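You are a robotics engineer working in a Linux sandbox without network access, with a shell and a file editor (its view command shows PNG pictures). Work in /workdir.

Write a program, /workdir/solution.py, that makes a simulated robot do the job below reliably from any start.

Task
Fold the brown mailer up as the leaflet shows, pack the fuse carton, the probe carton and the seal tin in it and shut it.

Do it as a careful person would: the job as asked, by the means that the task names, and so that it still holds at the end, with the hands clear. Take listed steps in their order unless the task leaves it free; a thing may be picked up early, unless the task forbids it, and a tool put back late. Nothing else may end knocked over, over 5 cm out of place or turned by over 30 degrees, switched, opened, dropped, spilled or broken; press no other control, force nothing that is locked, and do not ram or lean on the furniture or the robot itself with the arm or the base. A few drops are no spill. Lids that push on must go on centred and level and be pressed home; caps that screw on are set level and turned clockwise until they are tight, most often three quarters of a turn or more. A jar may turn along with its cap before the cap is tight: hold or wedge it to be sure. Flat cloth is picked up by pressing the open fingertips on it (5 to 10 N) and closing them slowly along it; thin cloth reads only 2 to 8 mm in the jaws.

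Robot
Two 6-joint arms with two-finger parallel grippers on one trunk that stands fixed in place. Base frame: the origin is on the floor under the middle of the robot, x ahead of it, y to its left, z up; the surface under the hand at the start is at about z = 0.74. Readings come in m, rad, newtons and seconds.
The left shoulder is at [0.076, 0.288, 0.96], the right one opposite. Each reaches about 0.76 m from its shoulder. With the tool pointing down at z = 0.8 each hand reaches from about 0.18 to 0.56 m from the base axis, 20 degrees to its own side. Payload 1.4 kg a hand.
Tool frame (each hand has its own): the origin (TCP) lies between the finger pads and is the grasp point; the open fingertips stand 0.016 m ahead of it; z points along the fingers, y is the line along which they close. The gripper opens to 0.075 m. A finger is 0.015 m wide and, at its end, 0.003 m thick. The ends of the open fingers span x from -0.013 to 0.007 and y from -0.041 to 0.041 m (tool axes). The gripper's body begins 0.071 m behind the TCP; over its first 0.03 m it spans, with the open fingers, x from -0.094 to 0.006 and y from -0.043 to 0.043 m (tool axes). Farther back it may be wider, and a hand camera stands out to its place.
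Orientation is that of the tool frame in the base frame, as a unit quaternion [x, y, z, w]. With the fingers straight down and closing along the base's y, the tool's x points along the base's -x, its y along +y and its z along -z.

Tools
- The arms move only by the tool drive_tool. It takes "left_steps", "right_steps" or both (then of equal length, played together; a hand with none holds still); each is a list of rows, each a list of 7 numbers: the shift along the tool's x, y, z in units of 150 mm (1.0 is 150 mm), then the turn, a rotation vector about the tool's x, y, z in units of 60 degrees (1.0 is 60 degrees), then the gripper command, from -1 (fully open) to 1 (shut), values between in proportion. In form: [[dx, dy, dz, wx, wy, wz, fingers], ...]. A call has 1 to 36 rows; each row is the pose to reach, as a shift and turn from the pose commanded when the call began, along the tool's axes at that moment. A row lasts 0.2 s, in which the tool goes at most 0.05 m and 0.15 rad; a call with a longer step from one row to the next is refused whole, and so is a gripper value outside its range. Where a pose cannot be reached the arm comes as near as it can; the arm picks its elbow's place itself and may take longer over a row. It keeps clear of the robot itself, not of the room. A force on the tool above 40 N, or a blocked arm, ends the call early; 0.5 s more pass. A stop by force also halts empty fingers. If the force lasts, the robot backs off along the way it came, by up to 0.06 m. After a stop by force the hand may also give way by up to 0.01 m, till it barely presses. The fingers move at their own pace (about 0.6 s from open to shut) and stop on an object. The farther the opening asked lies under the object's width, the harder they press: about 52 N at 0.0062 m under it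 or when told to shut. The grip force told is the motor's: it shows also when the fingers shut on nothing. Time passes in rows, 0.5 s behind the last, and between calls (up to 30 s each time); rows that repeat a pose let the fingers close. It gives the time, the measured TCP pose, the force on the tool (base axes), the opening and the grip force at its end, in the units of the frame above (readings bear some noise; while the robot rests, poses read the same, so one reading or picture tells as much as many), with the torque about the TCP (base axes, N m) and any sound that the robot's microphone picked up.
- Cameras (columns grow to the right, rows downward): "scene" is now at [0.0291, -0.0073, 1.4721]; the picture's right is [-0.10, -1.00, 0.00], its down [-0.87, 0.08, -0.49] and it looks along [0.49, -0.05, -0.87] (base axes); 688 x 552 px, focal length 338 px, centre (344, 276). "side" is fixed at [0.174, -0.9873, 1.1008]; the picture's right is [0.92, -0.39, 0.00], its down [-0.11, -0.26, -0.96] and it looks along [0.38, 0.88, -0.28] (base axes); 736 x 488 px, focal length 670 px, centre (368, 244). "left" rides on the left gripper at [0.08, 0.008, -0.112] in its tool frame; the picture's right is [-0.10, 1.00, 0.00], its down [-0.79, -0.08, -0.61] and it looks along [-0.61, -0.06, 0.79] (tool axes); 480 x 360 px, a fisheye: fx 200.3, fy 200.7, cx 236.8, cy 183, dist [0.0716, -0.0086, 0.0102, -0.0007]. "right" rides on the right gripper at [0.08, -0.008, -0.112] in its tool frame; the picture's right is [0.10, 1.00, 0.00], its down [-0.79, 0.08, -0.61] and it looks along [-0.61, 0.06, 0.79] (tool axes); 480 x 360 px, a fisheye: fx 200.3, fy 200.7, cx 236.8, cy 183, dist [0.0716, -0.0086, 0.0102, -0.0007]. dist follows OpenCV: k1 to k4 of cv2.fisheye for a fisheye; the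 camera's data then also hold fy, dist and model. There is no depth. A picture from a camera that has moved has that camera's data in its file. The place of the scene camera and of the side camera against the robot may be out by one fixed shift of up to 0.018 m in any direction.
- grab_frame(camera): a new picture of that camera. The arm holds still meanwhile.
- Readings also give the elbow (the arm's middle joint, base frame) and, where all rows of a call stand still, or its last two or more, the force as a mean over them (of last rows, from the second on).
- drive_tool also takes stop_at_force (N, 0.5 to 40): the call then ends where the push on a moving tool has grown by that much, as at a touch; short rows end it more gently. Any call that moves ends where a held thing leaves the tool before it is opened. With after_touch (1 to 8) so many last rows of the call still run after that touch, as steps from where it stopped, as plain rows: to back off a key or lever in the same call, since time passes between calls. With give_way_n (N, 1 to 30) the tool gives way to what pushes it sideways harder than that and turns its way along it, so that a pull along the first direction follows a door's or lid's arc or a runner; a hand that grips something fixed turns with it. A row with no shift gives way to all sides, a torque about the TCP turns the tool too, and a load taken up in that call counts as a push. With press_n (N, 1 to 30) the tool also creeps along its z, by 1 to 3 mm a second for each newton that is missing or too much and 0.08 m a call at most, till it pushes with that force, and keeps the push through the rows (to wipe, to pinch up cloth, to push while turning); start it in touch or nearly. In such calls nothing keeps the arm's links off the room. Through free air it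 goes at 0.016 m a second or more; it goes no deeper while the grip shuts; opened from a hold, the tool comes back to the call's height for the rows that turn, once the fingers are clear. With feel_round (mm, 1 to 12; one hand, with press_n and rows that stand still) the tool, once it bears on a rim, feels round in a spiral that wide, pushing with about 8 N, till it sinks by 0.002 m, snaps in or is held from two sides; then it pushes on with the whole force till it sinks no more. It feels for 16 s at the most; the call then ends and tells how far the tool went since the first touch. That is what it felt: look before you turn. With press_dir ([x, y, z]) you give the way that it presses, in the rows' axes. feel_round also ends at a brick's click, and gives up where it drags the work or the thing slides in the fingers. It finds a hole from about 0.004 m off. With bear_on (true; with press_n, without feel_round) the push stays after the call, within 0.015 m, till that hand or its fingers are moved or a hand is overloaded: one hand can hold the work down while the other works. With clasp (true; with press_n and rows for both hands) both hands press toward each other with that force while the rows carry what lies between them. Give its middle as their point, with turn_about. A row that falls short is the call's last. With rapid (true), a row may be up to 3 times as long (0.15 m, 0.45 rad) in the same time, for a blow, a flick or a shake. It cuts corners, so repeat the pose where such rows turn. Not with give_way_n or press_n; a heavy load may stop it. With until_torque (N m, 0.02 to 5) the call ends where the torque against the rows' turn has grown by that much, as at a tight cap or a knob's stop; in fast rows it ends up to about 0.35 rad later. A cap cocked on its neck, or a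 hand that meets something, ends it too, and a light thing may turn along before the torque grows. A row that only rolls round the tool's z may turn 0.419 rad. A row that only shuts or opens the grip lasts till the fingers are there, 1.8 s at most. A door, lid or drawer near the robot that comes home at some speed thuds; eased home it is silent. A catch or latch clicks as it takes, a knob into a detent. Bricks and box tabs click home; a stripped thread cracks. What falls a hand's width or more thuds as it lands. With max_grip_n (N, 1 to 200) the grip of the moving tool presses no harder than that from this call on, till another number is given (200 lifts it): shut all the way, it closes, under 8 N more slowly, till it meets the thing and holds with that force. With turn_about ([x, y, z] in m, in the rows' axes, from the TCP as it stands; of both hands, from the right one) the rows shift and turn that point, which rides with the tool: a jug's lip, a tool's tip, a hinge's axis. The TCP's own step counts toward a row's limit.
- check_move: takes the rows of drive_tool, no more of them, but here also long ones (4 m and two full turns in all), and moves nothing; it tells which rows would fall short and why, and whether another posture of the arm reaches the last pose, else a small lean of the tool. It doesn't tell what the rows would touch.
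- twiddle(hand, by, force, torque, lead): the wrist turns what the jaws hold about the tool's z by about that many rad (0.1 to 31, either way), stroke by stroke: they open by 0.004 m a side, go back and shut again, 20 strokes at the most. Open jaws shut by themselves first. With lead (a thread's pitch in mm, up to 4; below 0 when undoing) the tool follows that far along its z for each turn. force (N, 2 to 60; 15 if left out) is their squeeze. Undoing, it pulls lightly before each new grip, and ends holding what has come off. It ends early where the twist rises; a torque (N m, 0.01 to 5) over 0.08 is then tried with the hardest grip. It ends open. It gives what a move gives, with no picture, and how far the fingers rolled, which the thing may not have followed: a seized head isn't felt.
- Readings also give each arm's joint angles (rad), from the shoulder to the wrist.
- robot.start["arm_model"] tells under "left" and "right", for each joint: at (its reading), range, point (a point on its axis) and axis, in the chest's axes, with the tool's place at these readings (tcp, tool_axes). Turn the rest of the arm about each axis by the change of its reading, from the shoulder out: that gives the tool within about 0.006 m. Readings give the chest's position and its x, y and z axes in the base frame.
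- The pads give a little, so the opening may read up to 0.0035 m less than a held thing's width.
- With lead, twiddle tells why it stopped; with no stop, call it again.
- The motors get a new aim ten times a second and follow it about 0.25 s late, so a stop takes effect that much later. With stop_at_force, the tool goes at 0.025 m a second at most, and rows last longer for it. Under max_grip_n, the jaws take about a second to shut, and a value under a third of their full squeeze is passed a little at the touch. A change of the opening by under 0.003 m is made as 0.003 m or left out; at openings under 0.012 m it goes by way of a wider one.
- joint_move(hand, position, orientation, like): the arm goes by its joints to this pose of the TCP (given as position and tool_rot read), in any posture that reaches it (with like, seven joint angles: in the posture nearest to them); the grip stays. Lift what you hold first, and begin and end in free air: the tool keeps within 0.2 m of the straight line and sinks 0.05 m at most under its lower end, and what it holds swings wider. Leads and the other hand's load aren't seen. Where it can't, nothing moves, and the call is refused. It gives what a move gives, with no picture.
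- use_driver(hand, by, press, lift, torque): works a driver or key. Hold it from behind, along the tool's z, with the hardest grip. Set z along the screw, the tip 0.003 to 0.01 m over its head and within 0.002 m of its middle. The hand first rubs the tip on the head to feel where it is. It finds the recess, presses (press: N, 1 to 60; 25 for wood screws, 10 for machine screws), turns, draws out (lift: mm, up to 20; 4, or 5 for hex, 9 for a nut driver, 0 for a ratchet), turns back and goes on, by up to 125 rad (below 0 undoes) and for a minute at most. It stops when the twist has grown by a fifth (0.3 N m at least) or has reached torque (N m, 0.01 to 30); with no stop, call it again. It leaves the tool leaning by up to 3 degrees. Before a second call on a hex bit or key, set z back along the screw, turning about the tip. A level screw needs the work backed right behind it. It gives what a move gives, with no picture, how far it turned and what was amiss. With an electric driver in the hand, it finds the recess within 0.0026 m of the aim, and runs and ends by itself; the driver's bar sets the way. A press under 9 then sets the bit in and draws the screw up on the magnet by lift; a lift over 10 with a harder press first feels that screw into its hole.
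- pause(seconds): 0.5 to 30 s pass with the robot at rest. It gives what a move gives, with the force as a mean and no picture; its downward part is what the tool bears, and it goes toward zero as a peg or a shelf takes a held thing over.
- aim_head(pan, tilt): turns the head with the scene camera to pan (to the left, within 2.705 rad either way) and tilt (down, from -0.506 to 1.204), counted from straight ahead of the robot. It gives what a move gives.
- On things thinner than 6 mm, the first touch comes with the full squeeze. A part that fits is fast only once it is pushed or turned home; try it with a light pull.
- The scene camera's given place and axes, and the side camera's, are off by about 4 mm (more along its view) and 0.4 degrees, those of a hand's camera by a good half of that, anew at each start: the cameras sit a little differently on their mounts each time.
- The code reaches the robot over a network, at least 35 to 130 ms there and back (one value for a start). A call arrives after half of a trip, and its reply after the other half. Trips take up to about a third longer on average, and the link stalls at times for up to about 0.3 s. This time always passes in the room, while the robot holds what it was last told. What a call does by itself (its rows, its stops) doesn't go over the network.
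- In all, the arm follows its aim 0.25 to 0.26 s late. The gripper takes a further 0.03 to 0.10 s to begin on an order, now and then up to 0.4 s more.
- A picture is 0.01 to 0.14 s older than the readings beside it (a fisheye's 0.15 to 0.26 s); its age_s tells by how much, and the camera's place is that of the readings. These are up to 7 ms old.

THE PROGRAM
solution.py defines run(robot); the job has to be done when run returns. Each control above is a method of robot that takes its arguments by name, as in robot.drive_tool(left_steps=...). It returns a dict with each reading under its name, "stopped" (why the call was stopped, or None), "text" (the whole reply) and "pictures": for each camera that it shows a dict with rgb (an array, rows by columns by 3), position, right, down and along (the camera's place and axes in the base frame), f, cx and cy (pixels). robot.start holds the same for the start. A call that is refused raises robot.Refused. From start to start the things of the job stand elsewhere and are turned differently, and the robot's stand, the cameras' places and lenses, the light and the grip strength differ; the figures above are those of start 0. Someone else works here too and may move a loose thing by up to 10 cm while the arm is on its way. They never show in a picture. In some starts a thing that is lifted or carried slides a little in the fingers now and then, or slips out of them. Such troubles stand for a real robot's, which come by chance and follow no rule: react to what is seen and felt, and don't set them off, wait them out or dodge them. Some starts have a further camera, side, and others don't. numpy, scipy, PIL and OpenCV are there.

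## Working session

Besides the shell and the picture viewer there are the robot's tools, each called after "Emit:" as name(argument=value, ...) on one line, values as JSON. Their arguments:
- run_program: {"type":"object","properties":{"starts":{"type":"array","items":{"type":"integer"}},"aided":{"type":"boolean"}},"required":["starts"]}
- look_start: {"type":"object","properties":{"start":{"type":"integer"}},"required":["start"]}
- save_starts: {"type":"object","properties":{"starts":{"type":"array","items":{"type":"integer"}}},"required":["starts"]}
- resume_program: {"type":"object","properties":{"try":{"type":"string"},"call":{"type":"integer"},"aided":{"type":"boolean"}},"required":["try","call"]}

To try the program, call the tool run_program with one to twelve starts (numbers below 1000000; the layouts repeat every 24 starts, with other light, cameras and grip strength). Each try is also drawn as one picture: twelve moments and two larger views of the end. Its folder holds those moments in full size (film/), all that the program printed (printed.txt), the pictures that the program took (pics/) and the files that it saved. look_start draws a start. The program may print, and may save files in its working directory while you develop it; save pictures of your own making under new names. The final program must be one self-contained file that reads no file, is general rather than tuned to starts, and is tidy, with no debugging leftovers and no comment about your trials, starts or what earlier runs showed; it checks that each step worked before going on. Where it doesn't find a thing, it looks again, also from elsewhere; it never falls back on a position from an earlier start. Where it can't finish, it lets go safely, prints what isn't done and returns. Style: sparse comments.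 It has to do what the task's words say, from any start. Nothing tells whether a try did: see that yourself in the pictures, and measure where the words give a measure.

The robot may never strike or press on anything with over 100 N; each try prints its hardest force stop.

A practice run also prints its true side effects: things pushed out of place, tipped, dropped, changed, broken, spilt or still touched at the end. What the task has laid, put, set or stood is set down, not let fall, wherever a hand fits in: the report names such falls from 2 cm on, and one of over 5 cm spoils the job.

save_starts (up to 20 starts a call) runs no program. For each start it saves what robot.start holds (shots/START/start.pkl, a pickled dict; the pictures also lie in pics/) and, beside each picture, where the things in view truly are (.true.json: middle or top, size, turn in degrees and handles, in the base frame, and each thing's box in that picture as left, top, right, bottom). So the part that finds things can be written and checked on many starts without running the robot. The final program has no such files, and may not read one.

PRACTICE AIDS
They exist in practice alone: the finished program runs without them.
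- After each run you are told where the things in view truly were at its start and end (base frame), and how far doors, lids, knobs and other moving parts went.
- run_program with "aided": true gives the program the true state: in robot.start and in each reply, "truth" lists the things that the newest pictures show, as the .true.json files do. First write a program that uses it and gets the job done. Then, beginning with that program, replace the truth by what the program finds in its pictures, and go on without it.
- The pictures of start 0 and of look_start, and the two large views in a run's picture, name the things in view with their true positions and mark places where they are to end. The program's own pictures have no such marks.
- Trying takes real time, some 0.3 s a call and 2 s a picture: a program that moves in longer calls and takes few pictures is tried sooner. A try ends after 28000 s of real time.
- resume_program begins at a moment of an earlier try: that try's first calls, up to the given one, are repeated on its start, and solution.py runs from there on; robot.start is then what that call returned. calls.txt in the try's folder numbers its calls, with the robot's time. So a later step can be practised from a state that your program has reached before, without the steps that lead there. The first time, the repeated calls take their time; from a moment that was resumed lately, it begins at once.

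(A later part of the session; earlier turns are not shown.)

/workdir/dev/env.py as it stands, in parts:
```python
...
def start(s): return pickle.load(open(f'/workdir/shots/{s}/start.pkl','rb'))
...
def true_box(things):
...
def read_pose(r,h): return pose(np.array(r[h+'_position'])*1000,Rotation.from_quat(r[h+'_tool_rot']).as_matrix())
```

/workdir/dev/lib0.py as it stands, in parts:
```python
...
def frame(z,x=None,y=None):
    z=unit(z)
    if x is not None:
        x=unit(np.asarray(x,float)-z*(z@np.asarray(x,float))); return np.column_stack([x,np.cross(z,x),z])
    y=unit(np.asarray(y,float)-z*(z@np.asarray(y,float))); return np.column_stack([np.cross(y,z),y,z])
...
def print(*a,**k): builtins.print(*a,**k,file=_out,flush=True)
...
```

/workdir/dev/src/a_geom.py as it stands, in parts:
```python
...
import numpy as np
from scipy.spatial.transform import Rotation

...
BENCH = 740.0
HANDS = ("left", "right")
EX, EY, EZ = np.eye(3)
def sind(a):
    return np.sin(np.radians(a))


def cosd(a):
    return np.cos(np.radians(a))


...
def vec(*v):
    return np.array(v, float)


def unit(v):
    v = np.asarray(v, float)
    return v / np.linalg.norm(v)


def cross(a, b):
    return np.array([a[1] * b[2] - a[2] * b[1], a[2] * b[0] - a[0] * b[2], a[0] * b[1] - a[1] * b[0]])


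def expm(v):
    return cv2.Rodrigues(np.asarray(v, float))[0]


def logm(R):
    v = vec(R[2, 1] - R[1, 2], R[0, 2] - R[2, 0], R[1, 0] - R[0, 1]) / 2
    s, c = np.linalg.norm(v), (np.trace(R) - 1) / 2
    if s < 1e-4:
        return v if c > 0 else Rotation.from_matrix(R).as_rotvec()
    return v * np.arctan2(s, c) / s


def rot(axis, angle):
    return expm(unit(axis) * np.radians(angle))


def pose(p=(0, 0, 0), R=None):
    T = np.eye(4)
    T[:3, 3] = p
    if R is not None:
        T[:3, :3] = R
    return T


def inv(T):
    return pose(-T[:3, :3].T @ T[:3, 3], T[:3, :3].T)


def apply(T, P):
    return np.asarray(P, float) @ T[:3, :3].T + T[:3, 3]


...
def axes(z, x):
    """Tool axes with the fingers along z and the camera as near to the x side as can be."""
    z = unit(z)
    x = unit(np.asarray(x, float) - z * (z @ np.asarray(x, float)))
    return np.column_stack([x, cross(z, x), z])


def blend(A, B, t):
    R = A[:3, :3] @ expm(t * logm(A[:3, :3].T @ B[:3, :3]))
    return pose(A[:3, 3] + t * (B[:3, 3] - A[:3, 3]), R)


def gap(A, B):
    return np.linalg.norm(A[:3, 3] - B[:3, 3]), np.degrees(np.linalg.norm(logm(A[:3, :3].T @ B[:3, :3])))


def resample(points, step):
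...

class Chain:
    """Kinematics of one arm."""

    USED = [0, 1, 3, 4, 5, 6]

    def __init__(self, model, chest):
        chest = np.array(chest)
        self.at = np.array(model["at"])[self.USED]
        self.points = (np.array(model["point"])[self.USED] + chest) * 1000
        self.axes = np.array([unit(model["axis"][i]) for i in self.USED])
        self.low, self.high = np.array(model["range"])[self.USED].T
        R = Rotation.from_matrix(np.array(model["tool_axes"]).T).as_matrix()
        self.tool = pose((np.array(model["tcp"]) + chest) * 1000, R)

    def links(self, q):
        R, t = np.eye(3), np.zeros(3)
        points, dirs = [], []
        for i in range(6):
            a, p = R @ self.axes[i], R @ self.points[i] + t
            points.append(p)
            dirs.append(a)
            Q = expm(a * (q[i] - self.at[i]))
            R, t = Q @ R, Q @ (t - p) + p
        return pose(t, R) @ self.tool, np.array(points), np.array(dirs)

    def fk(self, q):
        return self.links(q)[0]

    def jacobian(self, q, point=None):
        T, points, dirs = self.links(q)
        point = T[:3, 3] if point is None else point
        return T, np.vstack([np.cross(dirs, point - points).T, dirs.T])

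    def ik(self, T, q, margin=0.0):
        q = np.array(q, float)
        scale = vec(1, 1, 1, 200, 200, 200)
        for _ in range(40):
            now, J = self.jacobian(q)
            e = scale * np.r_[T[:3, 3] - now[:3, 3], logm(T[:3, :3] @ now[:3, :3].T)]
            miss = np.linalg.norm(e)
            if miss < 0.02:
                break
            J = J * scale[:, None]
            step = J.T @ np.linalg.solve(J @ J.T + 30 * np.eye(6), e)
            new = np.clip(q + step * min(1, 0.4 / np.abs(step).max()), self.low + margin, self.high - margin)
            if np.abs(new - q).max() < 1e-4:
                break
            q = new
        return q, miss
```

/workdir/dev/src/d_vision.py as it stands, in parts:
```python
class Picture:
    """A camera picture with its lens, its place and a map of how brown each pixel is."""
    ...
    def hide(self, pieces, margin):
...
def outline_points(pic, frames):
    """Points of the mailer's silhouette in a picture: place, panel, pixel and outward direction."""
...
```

View /workdir/runs/009_start10/film.png

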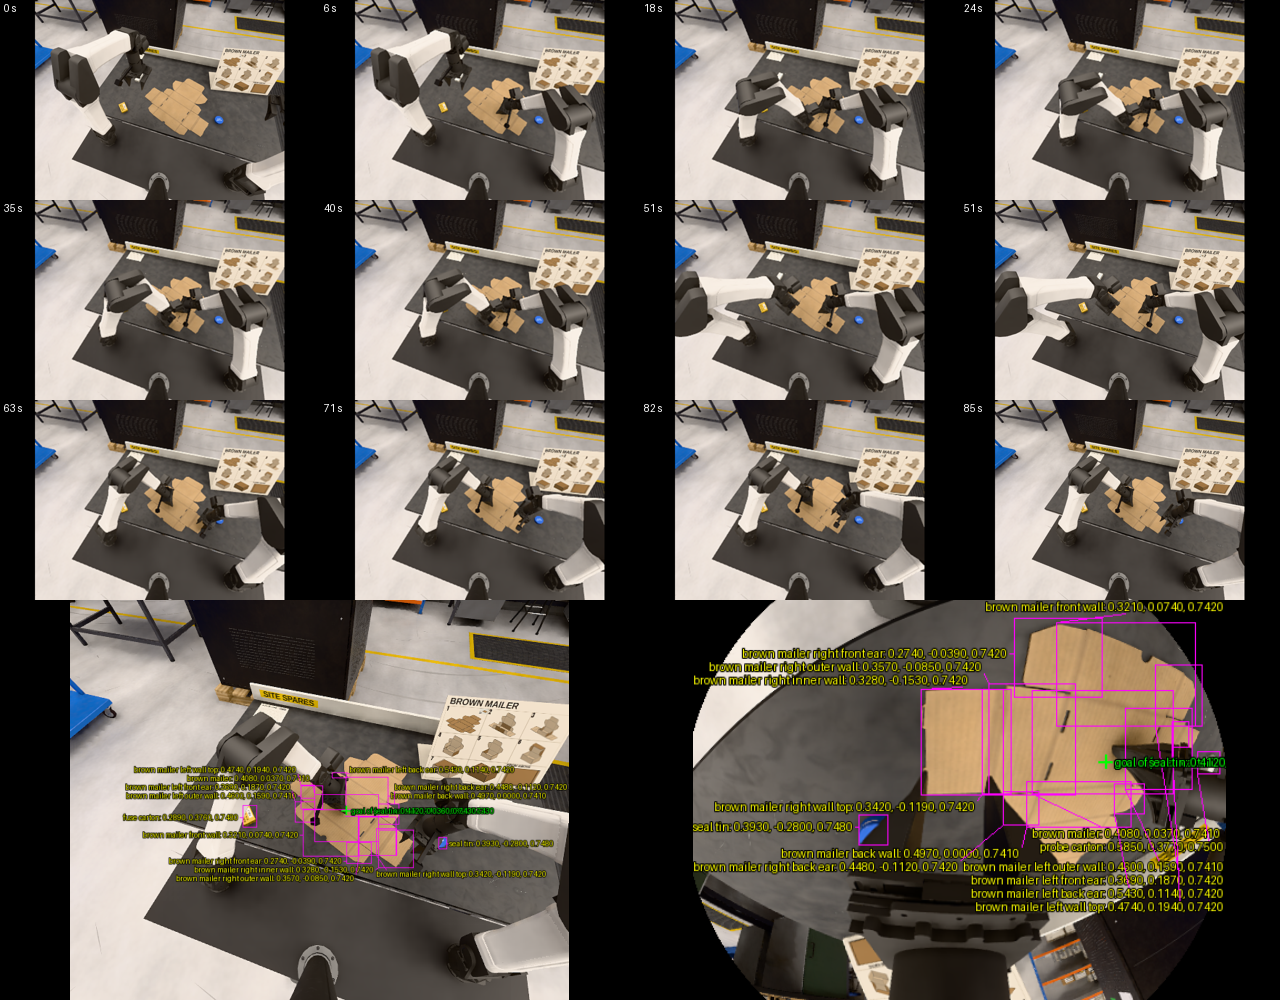

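```bash
cd /workdir/dev; python3 - <<'E'
exec(open('/workdir/dev/env.py').read())
st=start(10)
print([k for k in st], st['text'][:1500])
for h in HANDS:
    c=Chain(st['arm_model'][h],st['chest position']);T,p,d=c.links(c.at)
    print(h,c.at,np.degrees(c.low),np.degrees(c.high));print(p);print(np.round(d,2)*10);print(apply(inv(T),p))
    pic=Picture(h,st['pictures'][h]);np.set_printoptions(precision=4);print(inv(read_pose(st,h))@pic.T,inv(T)@pic.T);np.set_printoptions(precision=1)
print({k:v for k,v in st['pictures']['left'].items() if k!='rgb'})
print({k:v for k,v in st['pictures']['scene'].items() if k!='rgb'})
E
head -5 ../runs/009_start10/calls.txt | cut -c1-200; sed -n 15,20p ../runs/009_start10/calls.txt | cut -c1-200; cat table.py
```

```text
['stopped', 'text', 'time_s', 'left_position', 'left_tool_rot', 'left_force', 'left_torque', 'left_width', 'left_gripper_force', 'left_joint angles', 'left_elbow', 'right_position', 'right_tool_rot', 'right_force', 'right_torque', 'right_width', 'right_gripper_force', 'right_joint angles', 'right_elbow', 'chest position', 'chest axes', 'head pan, tilt', 'pictures', 'arm_model'] time_s: 0.0
left_position: [0.3376, 0.2509, 0.9874]
left_tool_rot: [0.0, 1.0, 0.002, 0.001]
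left_force: [0.2, 0.6, -0.2]
left_torque: [-0.01, -0.02, -0.04]
left_width: 0.0751
left_gripper_force: 0.1
left_joint angles: [0.154, 0.201, 0.0, 1.574, 1.365, 1.574, 0.154]
left_elbow: [0.1322, 0.289, 1.2189]
right_position: [0.368, -0.4611, 0.9507]
right_tool_rot: [0.001, 1.0, -0.008, 0.001]
right_force: [-0.6, -1.3, -0.5]
right_torque: [-0.05, 0.0, -0.01]
right_width: 0.0751
right_gripper_force: 0.1
right_joint angles: [-0.424, 0.443, 0.0, 1.398, 1.293, 1.585, -0.421]
right_elbow: [0.181, -0.3551, 1.198]
chest position: [-0.0001, -0.0001, 0.9602]
chest axes: [[1.0, 0.0, 0.0], [0.0, 1.0, 0.0], [0.0, 0.0, 1.0]]
head pan, tilt: [0.304, 1.04]
left [0.2 0.2 1.6 1.4 1.6 0.2] [-148.  -88.    2.  -88.    2. -118.] [173. 118. 175.  88. 178. 118.]
[[  59.9  299.9  919.3]
 [  79.7  296.8  960.2]
 [ 131.8  288.8 1218.9]
 [ 380.9  250.3 1227.9]
 [ 420.1  244.2 1153.9]
 [ 381.1  250.4 1118.6]]
[[  0.    0.  -10. ]
 [  1.5   9.9   0. ]
 [  1.5   9.9   0. ]
 [  1.5   9.9   0. ]
 [  9.9  -1.5   0. ]
 [ -0.   -0.   10. ]]
[[ 277.7   48.7   67.8]
 [ 257.8   45.8   26.9]
 [ 205.1   38.8 -231.7]
 [ -44.     0.4 -240.3]
 [ -83.1   -6.  -166.2]
 [ -44.     0.  -131. ]]
[[  -0.0962   -0.7863   -0.6104   79.6777]
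 [   0.9954   -0.0761   -0.0588    7.6447]
 [  -0.0003   -0.6132    0.7899 -111.2299]
 [   0.        0.        0.        1.    ]] [[  -0.0961   -0.7864   -0.6102   79.4564]
 [   0.9954   -0.0761   -0.0587    7.6363]
 [  -0.0002   -0.613     0.7901 -111.1454]
 [   0.        0.        0.        1.    ]]
right [-0.4  0.4  1.4  1.3  1.6 -0.4] [-148.  -88.    2.  -88.    2. -118.] [173. 118. 175.  88. 178. 118.]
[[  59.9 -300.1  919.3]
 [  78.1 -308.3  960.2]
 [ 181.3 -354.8 1198.7]
 [ 411.2 -458.5 1191.2]
 [ 447.7 -475.  1117.5]
 [ 411.8 -459.3 1081.9]]
[[  0.    0.   10. ]
 [  4.1   9.1   0. ]
 [  4.1   9.1   0. ]
 [  4.1   9.1   0. ]
 [ -9.1   4.1  -0.1]
 [  0.   -0.2 -10. ]]
[[ 308.5  160.9   28.5]
 [ 290.2  152.1  -12.2]
 [ 186.5  102.1 -249.8]
 [ -43.6   -1.  -240.2]
 [ -80.   -16.2 -166.2]
 [ -44.    -0.1 -130.9]]
[[   0.0982   -0.7864   -0.6098   80.0624]
 [   0.9952    0.0775    0.0603   -7.9496]
 [  -0.0001   -0.6128    0.7902 -111.8488]
 [   0.        0.        0.        1.    ]] [[   0.0985   -0.7862   -0.61     80.0945]
 [   0.9951    0.078     0.0603   -7.8369]
 [   0.0002   -0.613     0.7901 -111.6285]
 [   0.        0.        0.        1.    ]]
{'position': array([0.3, 0.3, 1.1]), 'right': array([0.1, 1. , 0. ]), 'down': array([ 0.8, -0.1,  0.6]), 'along': array([ 0.6, -0.1, -0.8]), 'f': 200.3, 'cx': 236.8, 'cy': 183.0, 'fy': 200.7, 'dist': array([ 0.1, -0. ,  0. , -0. ]), 'model': 'fisheye', 'age_s': 0.176}
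{'position': array([0. , 0. , 1.5]), 'right': array([ 0.3, -1. ,  0. ]), 'down': array([-0.8, -0.3, -0.5]), 'along': array([ 0.5,  0.2, -0.9]), 'f': 311.0, 'cx': 344.0, 'cy': 276.0, 'age_s': 0.038}
1 3.6 s drive_tool
2 4.8 s drive_tool
3 6.0 s drive_tool
4 7.3 s drive_tool
5 8.5 s drive_tool
15 22.5 s drive_tool
16 23.8 s drive_tool
17 25.0 s drive_tool
18 26.2 s drive_tool
19 27.4 s drive_tool
20 28.6 s drive_tool
import sys;sys.path.insert(0,'/workdir/dev')
from geo import *
ims=[]
for s in range(24):
    p=pickle.load(open(f'/workdir/shots/{s}/start.pkl','rb'))['pictures']['scene']
    S=300
    ys,xs=np.meshgrid(np.arange(.75,-.75,-1/S),np.arange(1.05,0,-1/S))
    P=np.stack([xs,ys,0*xs+.74],-1)-p['position']
    z=P@p['along']; u=p['cx']+p['f']*(P@p['right'])/z; v=p['cy']+p['f']*(P@p['down'])/z
    im=cv2.remap(p['rgb'],u.astype('f4')-.5,v.astype('f4')-.5,cv2.INTER_AREA)
    im=(255*(im/255)**.7).astype('u1')
    for x in (.2,.4,.6,.8): cv2.line(im,(0,int((1.05-x)*S)),(450,int((1.05-x)*S)),(255,0,0),1)
    for y in (-.3,0,.3): cv2.line(im,(int((.75-y)*S),0),(int((.75-y)*S),400),(255,0,0),1)
    cv2.putText(im,str(s),(5,25),0,.8,(0,255,0),2)
    ims.append(im)
cv2.imwrite('/workdir/pics/tables.png',np.vstack([np.hstack(ims[i*4:i*4+4]) for i in range(6)])[...,::-1])
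```

```bash
cd /workdir/dev; python3 - <<'E'
s=open('src/a_geom.py').read()
i=s.index('class Chain:')
s=s[:i]+'''class Chain:
    """Kinematics of one arm."""

    USED = [0, 1, 3, 4, 5, 6]
    WRIST = vec(-44, 0, -166)

    def __init__(self, model, chest):
        chest = np.array(chest)
        self.at = np.array(model["at"])[self.USED]
        self.points = (np.array(model["point"])[self.USED] + chest) * 1000
        self.axes = np.array([unit(model["axis"][i]) for i in self.USED])
        self.low, self.high = np.array(model["range"])[self.USED].T
        R = Rotation.from_matrix(np.array(model["tool_axes"]).T).as_matrix()
        self.tool = pose((np.array(model["tcp"]) + chest) * 1000, R)
        self.side = -np.sign(self.axes[0, 2])

    def links(self, q):
        R, t = np.eye(3), np.zeros(3)
        points, dirs = np.empty((6, 3)), np.empty((6, 3))
        for i in range(6):
            a, p = R @ self.axes[i], R @ self.points[i] + t
            points[i], dirs[i] = p, a
            Q = expm(a * (q[i] - self.at[i]))
            R, t = Q @ R, Q @ (t - p) + p
        return pose(t, R) @ self.tool, points, dirs

    def fk(self, q):
        return self.links(q)[0]

    def jacobian(self, q, point=(0, 0, 0)):
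        """The tool's pose and the Jacobian of a point given in the tool's frame."""
        T, points, dirs = self.links(q)
        return T, np.vstack([cross(dirs.T, (apply(T, point) - points).T), dirs.T])

    def rough_ik(self, T):
        """Closed-form joint angles for the nominal arm, or None beyond its reach."""
        wrist = apply(T, self.WRIST) - self.points[0]
        pan = np.arctan2(wrist[1], wrist[0])
        out, normal = vec(np.cos(pan), np.sin(pan), 0), vec(-np.sin(pan), np.cos(pan), 0)
        z = T[:3, 2]
        pitch = np.arctan2(z @ out, z[2]) % (2 * np.pi)
        r = wrist @ out - 20 - 74 * np.sin(pitch)
        h = wrist[2] - 41 - 74 * np.cos(pitch)
        upper, fore = 264.0, 252.2
        c = (r * r + h * h - upper ** 2 - fore ** 2) / (2 * upper * fore)
        if abs(c) > 0.985:
            return None
        bend = np.arccos(c)
        lean = np.arctan2(r, h) - np.arctan2(fore * np.sin(bend), upper + fore * c)
        yaw_axis = out * -np.cos(pitch) + EZ * np.sin(pitch)
        roll = np.arctan2(T[:3, 1] @ yaw_axis, -T[:3, 0] @ yaw_axis)
        return vec(-self.side * pan, lean, bend + 0.2402, pitch - lean - bend - 0.2402,
                   np.pi / 2 + self.side * np.arcsin(np.clip(z @ normal, -1, 1)), self.side * roll)

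    def slack(self, q):
        return np.degrees(min((q - self.low).min(), (self.high - q).min()))

    def ik(self, T):
        q = self.rough_ik(T)
        if q is None:
            return None
        now, J = self.jacobian(q)
        e = np.r_[T[:3, 3] - now[:3, 3], logm(T[:3, :3] @ now[:3, :3].T)]
        scale = vec(1, 1, 1, 200, 200, 200)
        J = J * scale[:, None]
        return q + J.T @ np.linalg.solve(J @ J.T + 30 * np.eye(6), e * scale)
'''
open('src/a_geom.py','w').write(s)
exec(open('/workdir/dev/env.py').read())
np.set_printoptions(precision=3)
rng=np.random.default_rng(0)
for s in (10,3):
  st=start(s)
  for h in HANDS:
    c=Chain(st['arm_model'][h],st['chest position'])
    for i in range(3):
        q=c.at+rng.uniform(-.5,.5,6);T=c.fk(q);print(h,c.rough_ik(T)-q,np.abs(c.ik(T)-q).max())
t=time.time()
for i in range(1000): c.ik(T)
print(time.time()-t)
E
```

```text
left [-0.     0.001  0.    -0.001 -0.    -1.132] 0.2425154957307456
left [-0.    -0.     0.002 -0.001 -0.     0.688] 0.0357019300116726
left [-0.     0.     0.001 -0.001 -0.    -0.389] 0.01556171419869501
right [-0.     0.001  0.    -0.001 -0.     0.548] 0.07390241611706316
right [-0.    -0.     0.001 -0.001  0.     0.542] 0.02206791714306322
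right [ 0.    -0.     0.002 -0.002  0.     1.222] 0.25575856110331485
left [-0.     0.001  0.001 -0.002  0.     1.593] 0.19408672491967904
left [ 0.    -0.     0.002 -0.002 -0.     0.99 ] 0.07158038854156304
left [-0.     0.001  0.001 -0.002  0.     2.12 ] 0.35630673616755026
right [ 0.    -0.     0.002 -0.002 -0.    -0.592] 0.030916697350508615
right [ 0.    -0.     0.002 -0.002  0.    -1.832] 0.5618758841347773
right [-0.     0.001  0.    -0.001 -0.    -2.342] 0.7093488641052275
0.15717363357543945
```

```bash
cd /workdir/dev; sed -i 's/self.side \* roll)/-self.side * roll)/' src/a_geom.py
cat > src/c_body.py <<'E'


def block(xs, ys, zs):
    return np.array([(x, y, z) for x in xs for y in ys for z in zs], float)


def rod(a, b, radius):
    along = unit(b - a)
    u = unit(cross(along, EX if abs(along[0]) < 0.8 else EY))
    ring = [radius * (cosd(t) * u + sind(t) * cross(along, u)) for t in range(0, 360, 45)]
    return np.array([end + r for end in (a, b) for r in ring])


def faces(piece):
    return np.unique(np.round(ConvexHull(piece).equations, 4), axis=0)


def edge_points(piece, count):
    i, j = np.triu_indices(len(piece), 1)
    return np.vstack([piece] + [piece[i] + t * (piece[j] - piece[i]) for t in np.linspace(0, 1, count + 2)[1:-1]])


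# Convex pieces of a gripper in its tool frame; the finger is the +y one, shut.
FINGER = np.vstack([block((-11, 6), (0, 3), [16]), block((-94, 6), (2, 23), [-58]), block((-94, 6), (2, 23), [-72])])
PALM = [block((-94, 6), (-43, 43), (-72, -100)), block((66, 105), (-22, 22), (-105, -142))]
FINGER_FACES, PALM_FACES = faces(FINGER), [faces(piece) for piece in PALM]
PLATE = block((-300, 140), (-420, 420), (800, 890))


def hand_pieces(width):
    finger = FINGER + (0, width / 2, 0)
    return [finger, finger * (1, -1, 1)] + PALM


def limbs(T, points, dirs):
    """The rest of an arm as capsules: two ends and a radius each."""
    _, shoulder, elbow, wrist, side_motor, roll = points
    up = cross(dirs[2], unit(wrist - elbow))
    up *= np.sign(up @ (elbow - shoulder))
    inward = dirs[4] * np.sign(dirs[4] @ (roll - side_motor))
    return [
        (*apply(T, [(-15, 0, -140), (80, 0, -125)]), 11),
        (*apply(T, [(-44, 0, -115), (-44, 0, -175)]), 36),
        (side_motor + 25 * inward, side_motor - 25 * inward, 40),
        (wrist - 20 * dirs[3], wrist + 20 * dirs[3], 42),
        (wrist, side_motor, 36),
        (elbow + 55 * up, wrist, 38),
        (elbow + 55 * up, elbow, 54),
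        (shoulder, elbow, 42),
    ]


def from_segment(P, a, b):
    t = np.clip((P - a) @ (b - a) / ((b - a) @ (b - a)), 0, 1)
    return np.sqrt(np.sum((P - a - t[:, None] * (b - a)) ** 2, axis=1))


def balls(points, radius):
    return np.column_stack([points, np.full(len(points), radius)])


class Shape:
    """The room that an arm takes up in one posture."""

    def __init__(self, chain, q, width):
        self.T, points, dirs = chain.links(q)
        self.width, self.limbs = width, limbs(self.T, points, dirs)

    def pieces(self):
        hand = [apply(self.T, piece) for piece in hand_pieces(self.width)]
        return hand + [rod(a - 0.6 * r * unit(b - a), b + 0.6 * r * unit(b - a), r) for a, b, r in self.limbs]

    def balls(self, hand_count=3):
        hand = np.vstack([edge_points(piece, hand_count) for piece in hand_pieces(self.width)])
        hand = hand[np.unique(np.round(hand / 10), axis=0, return_index=True)[1]]
        rest = [balls(np.linspace(a, b, 2 + int(np.linalg.norm(b - a) / 20)), r) for a, b, r in self.limbs]
        return np.vstack([balls(apply(self.T, hand), 0)] + rest)

    def from_balls(self, things, fingers=True):
        if not len(things):
            return np.inf
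        P, radius = things[:, :3], things[:, 3]
        least = min((from_segment(P, a, b) - radius).min() - r for a, b, r in self.limbs)
        local = (P - self.T[:3, 3]) @ self.T[:3, :3]
        near = np.sum((local - (0, 0, -65)) ** 2, axis=1) < (190 + radius) ** 2
        if near.any():
            local, radius = local[near], radius[near]
            tests = [(local, planes) for planes in PALM_FACES]
            if fingers:
                tests += [(local * (1, s, 1) - (0, self.width / 2, 0), FINGER_FACES) for s in (1, -1)]
            least = min([least] + [((Q @ planes[:, :3].T + planes[:, 3]).max(1) - radius).min() for Q, planes in tests])
        return least

    def from_furniture(self, fingers=True):
        """Distance from the bench top and from the plate that the arms stand on."""
        hand = apply(self.T, np.vstack(hand_pieces(self.width)[0 if fingers else 2:]))
        ends = np.array([(*p, r) for a, b, r in self.limbs[:-2] for p in (a, b)])
        things = np.vstack([balls(hand, 0), ends])
        outside = np.maximum(things[:, :3] - PLATE.max(0), PLATE.min(0) - things[:, :3])
        plate = np.linalg.norm(np.maximum(outside, 0), axis=1) - 15
        return (np.minimum(plate, things[:, 2] - BENCH) - things[:, 3]).min()


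def make_skins(step):
    skins = {}
    for name, (_, _, _, outline) in PANELS.items():
        outline = np.array(outline, np.float32)
        (x0, y0), (x1, y1) = outline.min(0), outline.max(0)
        grid = [(x, y) for x in np.arange(x0, x1, step) for y in np.arange(y0, y1, step)]
        inside = [p for p in grid if cv2.pointPolygonTest(outline, tuple(map(float, p)), True) > step / 2]
        flat = np.vstack([resample(outline, step / 2)] + inside)
        skins[name] = np.column_stack([flat, np.full(len(flat), HALF)])
    return skins


SKINS = make_skins(12.0)


def card_balls(box, without=()):
    frames = box.frames()
    return balls(np.vstack([apply(F, SKINS[name]) for name, F in frames.items() if name not in without]), HALF)
E
sed -i 's/^from scipy.spatial.transform import Rotation/from scipy.spatial import ConvexHull\nfrom scipy.spatial.transform import Rotation/' src/a_geom.py
cat > src/e_motion.py <<'E'


STIFFNESS = 1000 * vec(75, 75, 75, 12, 11.5, 10.5)
TIP = vec(-3, 0, 16)
OPEN = 75.0
ROW = 0.2


class Failed(Exception):
    pass


class Aim:
    """Where a tool should truly be, its opening, and the force it should exert at a point of it."""

    def __init__(self, T, width, force=(0, 0, 0), point=TIP, torque=(0, 0, 0)):
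        self.T, self.width = T, width
        self.force, self.point, self.torque = vec(*force), vec(*point), vec(*torque)

    def but(self, **changes):
        return Aim(**(vars(self) | changes))

    def shifted(self, by):
        return self.but(T=pose(by) @ self.T)

    def spot(self):
        return apply(self.T, self.point)

    def toward(self, other, t):
        R = blend(self.T, other.T, t)[:3, :3]
        a, b = apply(self.T, other.point), other.spot()
        mixed = {k: (1 - t) * vars(self)[k] + t * vars(other)[k] for k in ("width", "force", "point", "torque")}
        return Aim(pose(a + t * (b - a) - R @ other.point, R), **mixed)


def aim_at(place, R, width, point=TIP, force=(0, 0, 0)):
    return Aim(pose(place - R @ vec(*point), R), width, force, point)


class Arm:
    def __init__(self, name, start):
        self.name = name
        self.chain = Chain(start["arm_model"][name], start["chest position"])
        self.side = self.chain.side
        self.offset = np.zeros(6)
        self.read(start)
        self.commanded = self.chain.fk(self.read_q)
        self.aim = Aim(self.T, self.width)
        self.mount = inv(self.commanded) @ Picture(name, start["pictures"][name]).T

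    def read(self, reply):
        value = lambda key: np.array(reply.get(f"{self.name}_mean {key}", reply[f"{self.name}_{key}"]))
        self.read_q = value("joint angles")[Chain.USED]
        self.width, self.squeeze = 1000 * float(value("width")), float(value("gripper_force"))
        self.force, self.torque = value("force"), 1000 * value("torque")

    def error(self, q, load):
        return self.offset

    def load(self):
        """The joint torques with which the arm pushes on things."""
        return -self.chain.jacobian(self.read_q)[1].T @ np.r_[self.force, self.torque]

    @property
    def q(self):
        return self.read_q + self.error(self.read_q, self.load())

    @property
    def T(self):
        return self.chain.fk(self.q)

    def shape(self):
        return Shape(self.chain, self.q, self.width)

    def resync(self):
        self.commanded = self.chain.fk(self.read_q + self.load() / STIFFNESS)
        self.aim = Aim(self.T, self.aim.width)

    def command(self, aim):
        q = self.chain.ik(aim.T)
        if q is None:
            raise Failed(f"a place is out of the {self.name} arm's reach")
        load = self.chain.jacobian(q, aim.point)[1].T @ np.r_[aim.force, aim.torque]
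        q = q - self.error(q, load) + load / STIFFNESS
        return self.chain.fk(np.clip(q, self.chain.low + 0.01, self.chain.high - 0.01))

    def rows(self, way, speed, spin):
        """The aims, one to a row, that lead from the present aim through the given ones."""
        aims = [self.aim] + list(way)
        cost = [0.0]
        for a, b in zip(aims, aims[1:]):
            d, turn = gap(a.T, b.T)
            push = np.linalg.norm(a.force - b.force)
            cost.append(cost[-1] + max(d / speed, turn / spin, push / 12, abs(a.width - b.width) / 120, 0.01) / ROW)
        if len(aims) > 2 and np.median(np.diff(cost)) < 1:
            marks = np.linspace(0, cost[-1], int(np.ceil(cost[-1])) + 1)[1:]
        else:
            marks = np.concatenate([np.linspace(a, b, int(np.ceil(b - a)) + 1)[1:] for a, b in zip(cost, cost[1:])])
        legs = np.clip(np.searchsorted(cost, marks) - 1, 0, len(aims) - 2)
        return [aims[i].toward(aims[i + 1], (m - cost[i]) / (cost[i + 1] - cost[i])) for i, m in zip(legs, marks)]


def find_path(start, goal, free, low, high):
    """Joint postures from start to goal with free straight ways between them (RRT-Connect)."""
    weight = vec(450, 450, 300, 260, 200, 130)
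    rng = np.random.default_rng(0)

    def advance(a, b):
        n = 1 + int(np.linalg.norm((b - a) * weight) / 14)
        for i in range(1, n + 1):
            if not free(a + (b - a) * i / n):
                return a + (b - a) * max(i - 2, 0) / n, False
        return b, True

    if advance(start, goal)[1]:
        return [start, goal]
    trees = [([start], [None]), ([goal], [None])]

    def grow(tree, q):
        i = int(np.argmin(np.linalg.norm((np.array(tree[0]) - q) * weight, axis=1)))
        end, arrived = advance(tree[0][i], q)
        tree[0].append(end)
        tree[1].append(i)
        return end, arrived

    def branch(tree, i):
        return [] if i is None else branch(tree, tree[1][i]) + [tree[0][i]]

    for k in range(400):
        spread = vec(0.5, 0.35, 0.35, 0.5, 0.5, 0.6) * (0.5 + k / 200)
        q = start + (goal - start) * rng.random() + spread * (rng.standard_normal(6) - vec(0, 0.7, 0.3, 0, 0, 0))
        end, _ = grow(trees[k % 2], np.clip(q, low, high))
        if grow(trees[1 - k % 2], end)[1]:
            break
    else:
        return None
    path = branch(trees[0], len(trees[0][0]) - 1) + branch(trees[1], len(trees[1][0]) - 1)[-2::-1]
    for _ in range(25):
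        if len(path) < 3:
            break
        i, j = np.sort(rng.choice(len(path) - 1, 2, replace=False))
        a, b = (path[k] + (path[k + 1] - path[k]) * rng.random() for k in (i, j))
        if advance(a, b)[1]:
            path = path[:i + 1] + [a, b] + path[j + 1:]
    return path


class Rig:
    """Moves the two arms."""

    def __init__(self, robot):
        self.robot = robot
        self.arms = {name: Arm(name, robot.start) for name in HANDS}
        self.left, self.right = self.arms.values()

    def other(self, arm):
        return self.right if arm is self.left else self.left

    def take(self, reply):
        self.reply = reply
        for arm in self.arms.values():
            arm.read(reply)
        return reply

    def move(self, ways, speed=150.0, spin=36.0, still=2, **options):
        """Leads each arm through its aims; tells whether the move ran to its end."""
        aims = {arm: arm.rows(way, speed, spin) for arm, way in ways.items()}
        count = max(map(len, aims.values()))
        plan = {}
        for arm, own in aims.items():
            own = [own[int(np.ceil((i + 1) * len(own) / count)) - 1] for i in range(count)]
            plan[arm] = [(aim, arm.command(aim)) for aim in own]
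        last, steps = {arm: arm.commanded for arm in plan}, {arm: [] for arm in plan}
        for i in range(count):
            jumps = [gap(last[arm], plan[arm][i][1]) for arm in plan]
            n = max(int(max(d / 48, turn / 8.3)) + 1 for d, turn in jumps)
            for arm in plan:
                aim, T = plan[arm][i]
                steps[arm] += [(aim, blend(last[arm], T, (k + 1) / n)) for k in range(n)]
                last[arm] = T
        for arm in plan:
            steps[arm] += steps[arm][-1:] * still
        total = max(map(len, steps.values()))
        for first in np.array_split(np.arange(total), int(np.ceil(total / 36))):
            if not self.drive({arm: [steps[arm][i] for i in first] for arm in plan}, options):
                return False
        return True

    def drive(self, steps, options):
        rows = {}
        for arm, own in steps.items():
            relative = [(inv(arm.commanded) @ T, aim.width) for aim, T in own]
            rows[arm.name + "_steps"] = [
                [*map(float, T[:3, 3] / 150), *map(float, logm(T[:3, :3]) * 3 / np.pi),
                 float(np.clip(1 - 2 * width / OPEN, -1, 1))] for T, width in relative]
        reply = self.take(self.robot.drive_tool(**rows, **options))
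        whole = not reply["stopped"] and "out of reach" not in reply["text"]
        for arm, own in steps.items():
            arm.aim, arm.commanded = own[-1]
            if not whole:
                arm.resync()
        return whole

    def route(self, arm, goal, things, margin=15.0):
        """Aims that lead to the goal clear of the furniture, the other arm and the given balls."""
        chain, width = arm.chain, max(arm.aim.width, goal.width)
        partner = self.other(arm).shape().balls() + (0, 0, 0, 15)
        things = np.vstack([things, partner])

        def room(q):
            shape = Shape(chain, q, width)
            return min(shape.from_furniture(), shape.from_balls(things))

        start, end = chain.ik(arm.aim.T), chain.ik(goal.T)
        if start is None or end is None or chain.slack(end) < 0:
            return None
        ends = [(chain.fk(q), min(room(q), margin) - 1.5) for q in (start, end)]

        def free(q):
            T = chain.fk(q)
            need = min([margin] + [least + 0.15 * gap(T, near)[0] for near, least in ends])
            return room(q) > need

        low, high = chain.low + 0.06, chain.high - 0.06
        low[[2, 4]], high[4] = (0.55, 0.3), np.pi - 0.3
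        path = find_path(start, end, free, low, high)
        if path is None:
            return None
        postures = [a + (b - a) * t for a, b in zip(path, path[1:])
                    for t in np.linspace(0, 1, 2 + int(np.abs(b - a).max() / 0.03))[1:]]
        widths = np.linspace(arm.aim.width, goal.width, len(postures) + 1)[1:]
        return [Aim(chain.fk(q), w) for q, w in zip(postures[:-1], widths)] + [goal]

    def travel(self, arm, goal, things, margin=15.0):
        for _ in range(3):
            way = self.route(arm, goal, things, margin) or self.route(arm, goal, things, margin / 3)
            if way is None:
                break
            if self.move({arm: way}, speed=220, spin=40):
                return
        raise Failed(f"the {arm.name} arm finds no free way")
E
cat > harness.py <<'E'
# development harness: exec'd by solution.py during experiments
import builtins
exec(open('/workdir/dev/env.py').read())
_out=open('out.txt','w')
def log(*a): builtins.print(*a,file=_out,flush=True)
class Proxy:
    def __init__(s,robot,n=0): s._r=robot; s.start=robot.start; s.n=n; s.Refused=robot.Refused; s.rec=[]; s.truth=robot.start.get('truth'); s.t=robot.start.get('time_s',0)
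    def __getattr__(s,k):
        f=getattr(s._r,k)
        def call(**a):
            r=f(**a); s.n+=1; s.t=r.get('time_s',s.t)
            if r.get('truth'): s.truth=r['truth']
            s.rec.append((s.n,k,a,r))
            if k=='drive_tool':
                for l in r['text'].split('\n'):
                    if not any(w in l for w in('_position','_rot','_force:','_torque','_width','_joint','_elbow','chest','head pan','time_s','joints allow','mean force','mean torque')): log(f'   ![{s.n}]',l[:220])
            return r
        return call
    def save(s): pickle.dump((s.start,s.rec),open('log.pkl','wb'))
E
cat > ../solution.py <<'E'
exec(open('/workdir/dev/harness.py').read())
def run(robot):
    robot=Proxy(robot); rig=Rig(robot); box=true_box(robot.truth); rng=np.random.default_rng(1)
    things=np.vstack([card_balls(box),balls([(x,y,z) for x in range(640,900,40) for y in range(-600,0,40) for z in range(740,1000,40)],20)])
    data=[]
    try:
        for arm in rig.arms.values():
            o=rig.other(arm)
            rig.travel(o,Aim(pose((250,o.side*480,1000),axes(-EZ,-EX)),75),things)
            goals=[]
            while len(goals)<34:
                p=vec(rng.uniform(240,520),arm.side*rng.uniform(-100,300),rng.uniform(785,900))
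                z=rot(vec(*rng.standard_normal(2),0),rng.uniform(0,65))@-EZ
                T=pose(p,axes(z,rng.standard_normal(3)));q=arm.chain.ik(T)
                if q is None or arm.chain.slack(q)<6: continue
                sh=Shape(arm.chain,q,75)
                if sh.from_furniture()<30 or sh.from_balls(things)<30: continue
                pic=Picture(arm.name,robot.start['pictures'][arm.name],cast=1);pic.T=T@arm.mount;pic.hide(sh.pieces()[:4],3)
                if outline_points(pic,box.frames())[4].sum()<130: continue
                goals.append((q,T))
            while goals:
                i=np.argmin([np.abs(q-arm.read_q).max() for q,T in goals]);q,T=goals.pop(i)
                try: rig.travel(arm,Aim(T,rng.choice([0,40,75])),things,25)
                except Failed as e: log(e); continue
                r=robot.grab_frame(camera=arm.name)
                data.append(dict(arm=arm.name,q=arm.read_q,qc=arm.chain.ik(arm.commanded),load=arm.load(),width=arm.width,pic=r['pictures'][arm.name],force=arm.force,
                   scene=robot.grab_frame(camera='scene')['pictures']['scene'] if len(goals)%6==0 else None,qo=o.read_q))
    finally:
        pickle.dump((robot.start,data),open('data.pkl','wb')); log(robot.t,robot.n)
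E
```

```text
(no output)
```

Emit:
run_program(starts=[10,23], aided=true)

```text
start 10: the simulator could not run this start; take another

start 23: the simulator could not run this start; take another
```

```bash
cd /workdir; ls runs; head -5 solution.py; ls dev/src; grep -n "side \* roll" dev/src/a_geom.py; python3 -c "
exec(open('/workdir/dev/env.py').read()); print('ok')"
```

```text
003_start10
004_start10
005_start10
006_start23
007_start23
008_start23
009_start10
010_start10
010_start23
exec(open('/workdir/dev/harness.py').read())
def run(robot):
    robot=Proxy(robot); rig=Rig(robot); box=true_box(robot.truth); rng=np.random.default_rng(1)
    things=np.vstack([card_balls(box),balls([(x,y,z) for x in range(640,900,40) for y in range(-600,0,40) for z in range(740,1000,40)],20)])
    data=[]
a_geom.py
b_card.py
c_body.py
d_vision.py
e_motion.py
159:                   np.pi / 2 + self.side * np.arcsin(np.clip(z @ normal, -1, 1)), -self.side * roll)
ok
```

```bash
cd /workdir; ls -la runs/010_start10 runs/010_start23; cat runs/010_start10/out.txt runs/010_start10/printed.txt 2>/dev/null | head -20
```

```text
runs/010_start10:
total 20
drwxr-xr-x  4 agent agent 4096 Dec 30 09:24 .
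drwxr-xr-x 11 agent agent 4096 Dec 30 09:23 ..
drwxr-xr-x  2 agent agent 4096 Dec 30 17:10 .link
-rw-r--r--  1 agent agent    0 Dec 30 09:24 out.txt
drwxr-xr-x  2 agent agent 4096 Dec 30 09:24 pics
-rw-r--r--  1 agent agent    0 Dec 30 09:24 printed.txt
-rw-r--r--  1 agent agent 1874 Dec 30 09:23 solution.py

runs/010_start23:
total 20
drwxr-xr-x  4 agent agent 4096 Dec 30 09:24 .
drwxr-xr-x 11 agent agent 4096 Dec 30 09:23 ..
drwxr-xr-x  2 agent agent 4096 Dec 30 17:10 .link
-rw-r--r--  1 agent agent    0 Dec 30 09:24 out.txt
drwxr-xr-x  2 agent agent 4096 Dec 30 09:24 pics
-rw-r--r--  1 agent agent    0 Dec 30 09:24 printed.txt
-rw-r--r--  1 agent agent 1874 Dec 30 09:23 solution.py
```

```bash
cd /workdir/dev; sed -i 's/sh.pieces()\[:4\]/sh.pieces()[:3]/; s/while len(goals)<34:/for _ in range(3000):\n                if len(goals)>=34: break/' ../solution.py; DOG=100 timeout 120 python3 mock.py 10
```

```text
150.99999999999997 150
 cpu 4.417469263076782
```

Emit:
run_program(starts=[10,23], aided=true)

```text
start 10: the program ran to its end; ended at 166 s after 150 calls; force stops 0; side effects: none; picture: runs/011_start10/film.png
truly, at the start (base frame, m): brown mailer middle [0.389, 0.022, 0.741], turned -112.0 degrees; fuse carton middle [0.289, 0.376, 0.748], turned 46.0 degrees; brown mailer inside top [0.393, 0.021, 0.743], turned -112.0 degrees; probe carton middle [0.585, 0.377, 0.75], turned 176.0 degrees; seal tin middle [0.393, -0.28, 0.748], turned -73.0 degrees; brown mailer left front ear middle [0.347, 0.171, 0.741], turned to -0.0 degrees (shut 90.0, open 0.0); brown mailer left inner wall middle [0.465, 0.214, 0.741], turned to 0.0 degrees (shut 90.0, open 0.0); brown mailer left wall top middle [0.452, 0.18, 0.741], turned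 to 0.0 degrees (shut 90.0, open 0.0); brown mailer left outer wall middle [0.438, 0.145, 0.741], turned to 0.0 degrees (shut 90.0, open 0.0); brown mailer front wall middle [0.3, 0.057, 0.741], turned to 0.0 degrees (shut 90.0, open 0.0); brown mailer left back ear middle [0.522, 0.101, 0.741], turned to 0.0 degrees (shut 90.0, open 0.0); brown mailer right inner wall middle [0.313, -0.17, 0.741], turned to 0.0 degrees (shut 90.0, open 0.0); brown mailer back wall middle [0.478, -0.013, 0.741], turned to -0.0 degrees (shut 90.0, open 0.0); brown mailer right wall top middle [0.326, -0.136, 0.741], turned to 0.0 degrees (shut 90.0, open 0.0); brown mailer right back ear middle [0.431, -0.127, 0.741], turned to 0.0 degrees (shut 90.0, open 0.0); brown mailer right front ear middle [0.256, -0.057, 0.741], turned to -0.0 degrees (shut 90.0, open 0.0)
truly, at the end (base frame, m): brown mailer middle [0.389, 0.022, 0.741], turned -112.0 degrees; fuse carton middle [0.289, 0.376, 0.748], turned 46.0 degrees; brown mailer inside top [0.393, 0.021, 0.743], turned -112.0 degrees; probe carton middle [0.585, 0.377, 0.75], turned 176.0 degrees; seal tin middle [0.393, -0.28, 0.748], turned -73.0 degrees; brown mailer right back ear middle [0.431, -0.127, 0.741], turned to 0.0 degrees (shut 90.0, open 0.0); brown mailer right wall top middle [0.326, -0.136, 0.741], turned to 0.0 degrees (shut 90.0, open 0.0); brown mailer right outer wall middle [0.34, -0.101, 0.741], turned to 0.0 degrees (shut 90.0, open 0.0); brown mailer right inner wall middle [0.313, -0.17, 0.741], turned to 0.0 degrees (shut 90.0, open 0.0); brown mailer right lid wing middle [0.524, -0.152, 0.741], turned to 0.0 degrees (shut 90.0, open 0.0); brown mailer back wall middle [0.478, -0.013, 0.741], turned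 to -0.0 degrees (shut 90.0, open 0.0); brown mailer right front ear middle [0.256, -0.057, 0.741], turned to -0.0 degrees (shut 90.0, open 0.0); brown mailer lid middle [0.565, -0.048, 0.741], turned to -0.0 degrees (shut 90.0, open 0.0); brown mailer front wall middle [0.3, 0.057, 0.741], turned to 0.0 degrees (shut 90.0, open 0.0); brown mailer tuck flap middle [0.649, -0.081, 0.741], turned to -0.0 degrees (shut 90.0, open 0.0); brown mailer left back ear middle [0.522, 0.101, 0.741], turned to 0.0 degrees (shut 90.0, open 0.0)
truly, parts that move: brown mailer left front ear turns from 90 (shut) to 0 (open) degrees: -0 at the start, -0 to -0 on the way, -0 at the end; brown mailer left inner wall turns from 90 (shut) to 0 (open) degrees: 0 at the start, 0 to 0 on the way, 0 at the end; brown mailer left wall top turns from 90 (shut) to 0 (open) degrees: 0 at the start, 0 to 0 on the way, 0 at the end; brown mailer left outer wall turns from 90 (shut) to 0 (open) degrees: 0 at the start, 0 to 0 on the way, 0 at the end; brown mailer front wall turns from 90 (shut) to 0 (open) degrees: 0 at the start, 0 to 0 on the way, 0 at the end; brown mailer left back ear turns from 90 (shut) to 0 (open) degrees: 0 at the start, 0 to 0 on the way, 0 at the end; brown mailer right inner wall turns from 90 (shut) to 0 (open) degrees: 0 at the start, 0 to 0 on the way, 0 at the end; brown mailer back wall turns from 90 (shut) to 0 (open) degrees: -0 at the start, -0 to -0 on the way, -0 at the end

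start 23: the program ran to its end; ended at 162 s after 150 calls; force stops 0; side effects: none; picture: runs/011_start23/film.png
truly, at the start (base frame, m): brown mailer middle [0.431, 0.051, 0.741], turned 2.0 degrees; fuse carton middle [0.232, 0.382, 0.748], turned 14.0 degrees; brown mailer inside top [0.431, 0.055, 0.743], turned 2.0 degrees; probe carton middle [0.26, 0.316, 0.75], turned -177.0 degrees; seal tin middle [0.248, -0.416, 0.748], turned -86.0 degrees; brown mailer left front ear middle [0.311, -0.047, 0.741], turned to -0.0 degrees (shut 90.0, open 0.0); brown mailer left lid wing middle [0.313, 0.237, 0.741], turned to 0.0 degrees (shut 90.0, open 0.0); brown mailer left back ear middle [0.305, 0.141, 0.741], turned to 0.0 degrees (shut 90.0, open 0.0); brown mailer left wall top middle [0.261, 0.046, 0.741], turned to 0.0 degrees (shut 90.0, open 0.0); brown mailer left inner wall middle [0.224, 0.045, 0.741], turned to 0.0 degrees (shut 90.0, open 0.0); brown mailer left outer wall middle [0.298, 0.047, 0.741], turned to 0.0 degrees (shut 90.0, open 0.0); brown mailer lid middle [0.425, 0.24, 0.741], turned to -0.0 degrees (shut 90.0, open 0.0); brown mailer front wall middle [0.433, -0.045, 0.741], turned to 0.0 degrees (shut 90.0, open 0.0); brown mailer back wall middle [0.428, 0.146, 0.741], turned to -0.0 degrees (shut 90.0, open 0.0); brown mailer tuck flap middle [0.423, 0.33, 0.741], turned to -0.0 degrees (shut 90.0, open 0.0); brown mailer right lid wing middle [0.538, 0.244, 0.741], turned to 0.0 degrees (shut 90.0, open 0.0)
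truly, at the end (base frame, m): brown mailer middle [0.431, 0.051, 0.741], turned 2.0 degrees; fuse carton middle [0.232, 0.382, 0.748], turned 14.0 degrees; brown mailer inside top [0.431, 0.055, 0.743], turned 2.0 degrees; probe carton middle [0.26, 0.316, 0.75], turned -177.0 degrees; seal tin middle [0.248, -0.416, 0.748], turned -86.0 degrees; brown mailer left front ear middle [0.311, -0.047, 0.741], turned to -0.0 degrees (shut 90.0, open 0.0); brown mailer front wall middle [0.433, -0.045, 0.741], turned to 0.0 degrees (shut 90.0, open 0.0); brown mailer left outer wall middle [0.298, 0.047, 0.741], turned to 0.0 degrees (shut 90.0, open 0.0); brown mailer left wall top middle [0.261, 0.046, 0.741], turned to 0.0 degrees (shut 90.0, open 0.0); brown mailer left inner wall middle [0.224, 0.045, 0.741], turned to 0.0 degrees (shut 90.0, open 0.0); brown mailer left back ear middle [0.305, 0.141, 0.741], turned to 0.0 degrees (shut 90.0, open 0.0); brown mailer back wall middle [0.428, 0.146, 0.741], turned to -0.0 degrees (shut 90.0, open 0.0); brown mailer right front ear middle [0.556, -0.04, 0.741], turned to -0.0 degrees (shut 90.0, open 0.0); brown mailer right outer wall middle [0.563, 0.054, 0.741], turned to 0.0 degrees (shut 90.0, open 0.0); brown mailer right wall top middle [0.6, 0.055, 0.741], turned to 0.0 degrees (shut 90.0, open 0.0); brown mailer left lid wing middle [0.313, 0.237, 0.741], turned to 0.0 degrees (shut 90.0, open 0.0)
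truly, parts that move: brown mailer left front ear turns from 90 (shut) to 0 (open) degrees: -0 at the start, -0 to -0 on the way, -0 at the end; brown mailer left lid wing turns from 90 (shut) to 0 (open) degrees: 0 at the start, 0 to 0 on the way, 0 at the end; brown mailer left back ear turns from 90 (shut) to 0 (open) degrees: 0 at the start, 0 to 0 on the way, 0 at the end; brown mailer left wall top turns from 90 (shut) to 0 (open) degrees: 0 at the start, 0 to 0 on the way, 0 at the end; brown mailer left inner wall turns from 90 (shut) to 0 (open) degrees: 0 at the start, 0 to 0 on the way, 0 at the end; brown mailer left outer wall turns from 90 (shut) to 0 (open) degrees: 0 at the start, 0 to 0 on the way, 0 at the end; brown mailer lid turns from 90 (shut) to 0 (open) degrees: -0 at the start, -0 to -0 on the way, -0 at the end; brown mailer front wall turns from 90 (shut) to 0 (open) degrees: 0 at the start, 0 to 0 on the way, 0 at the end
```

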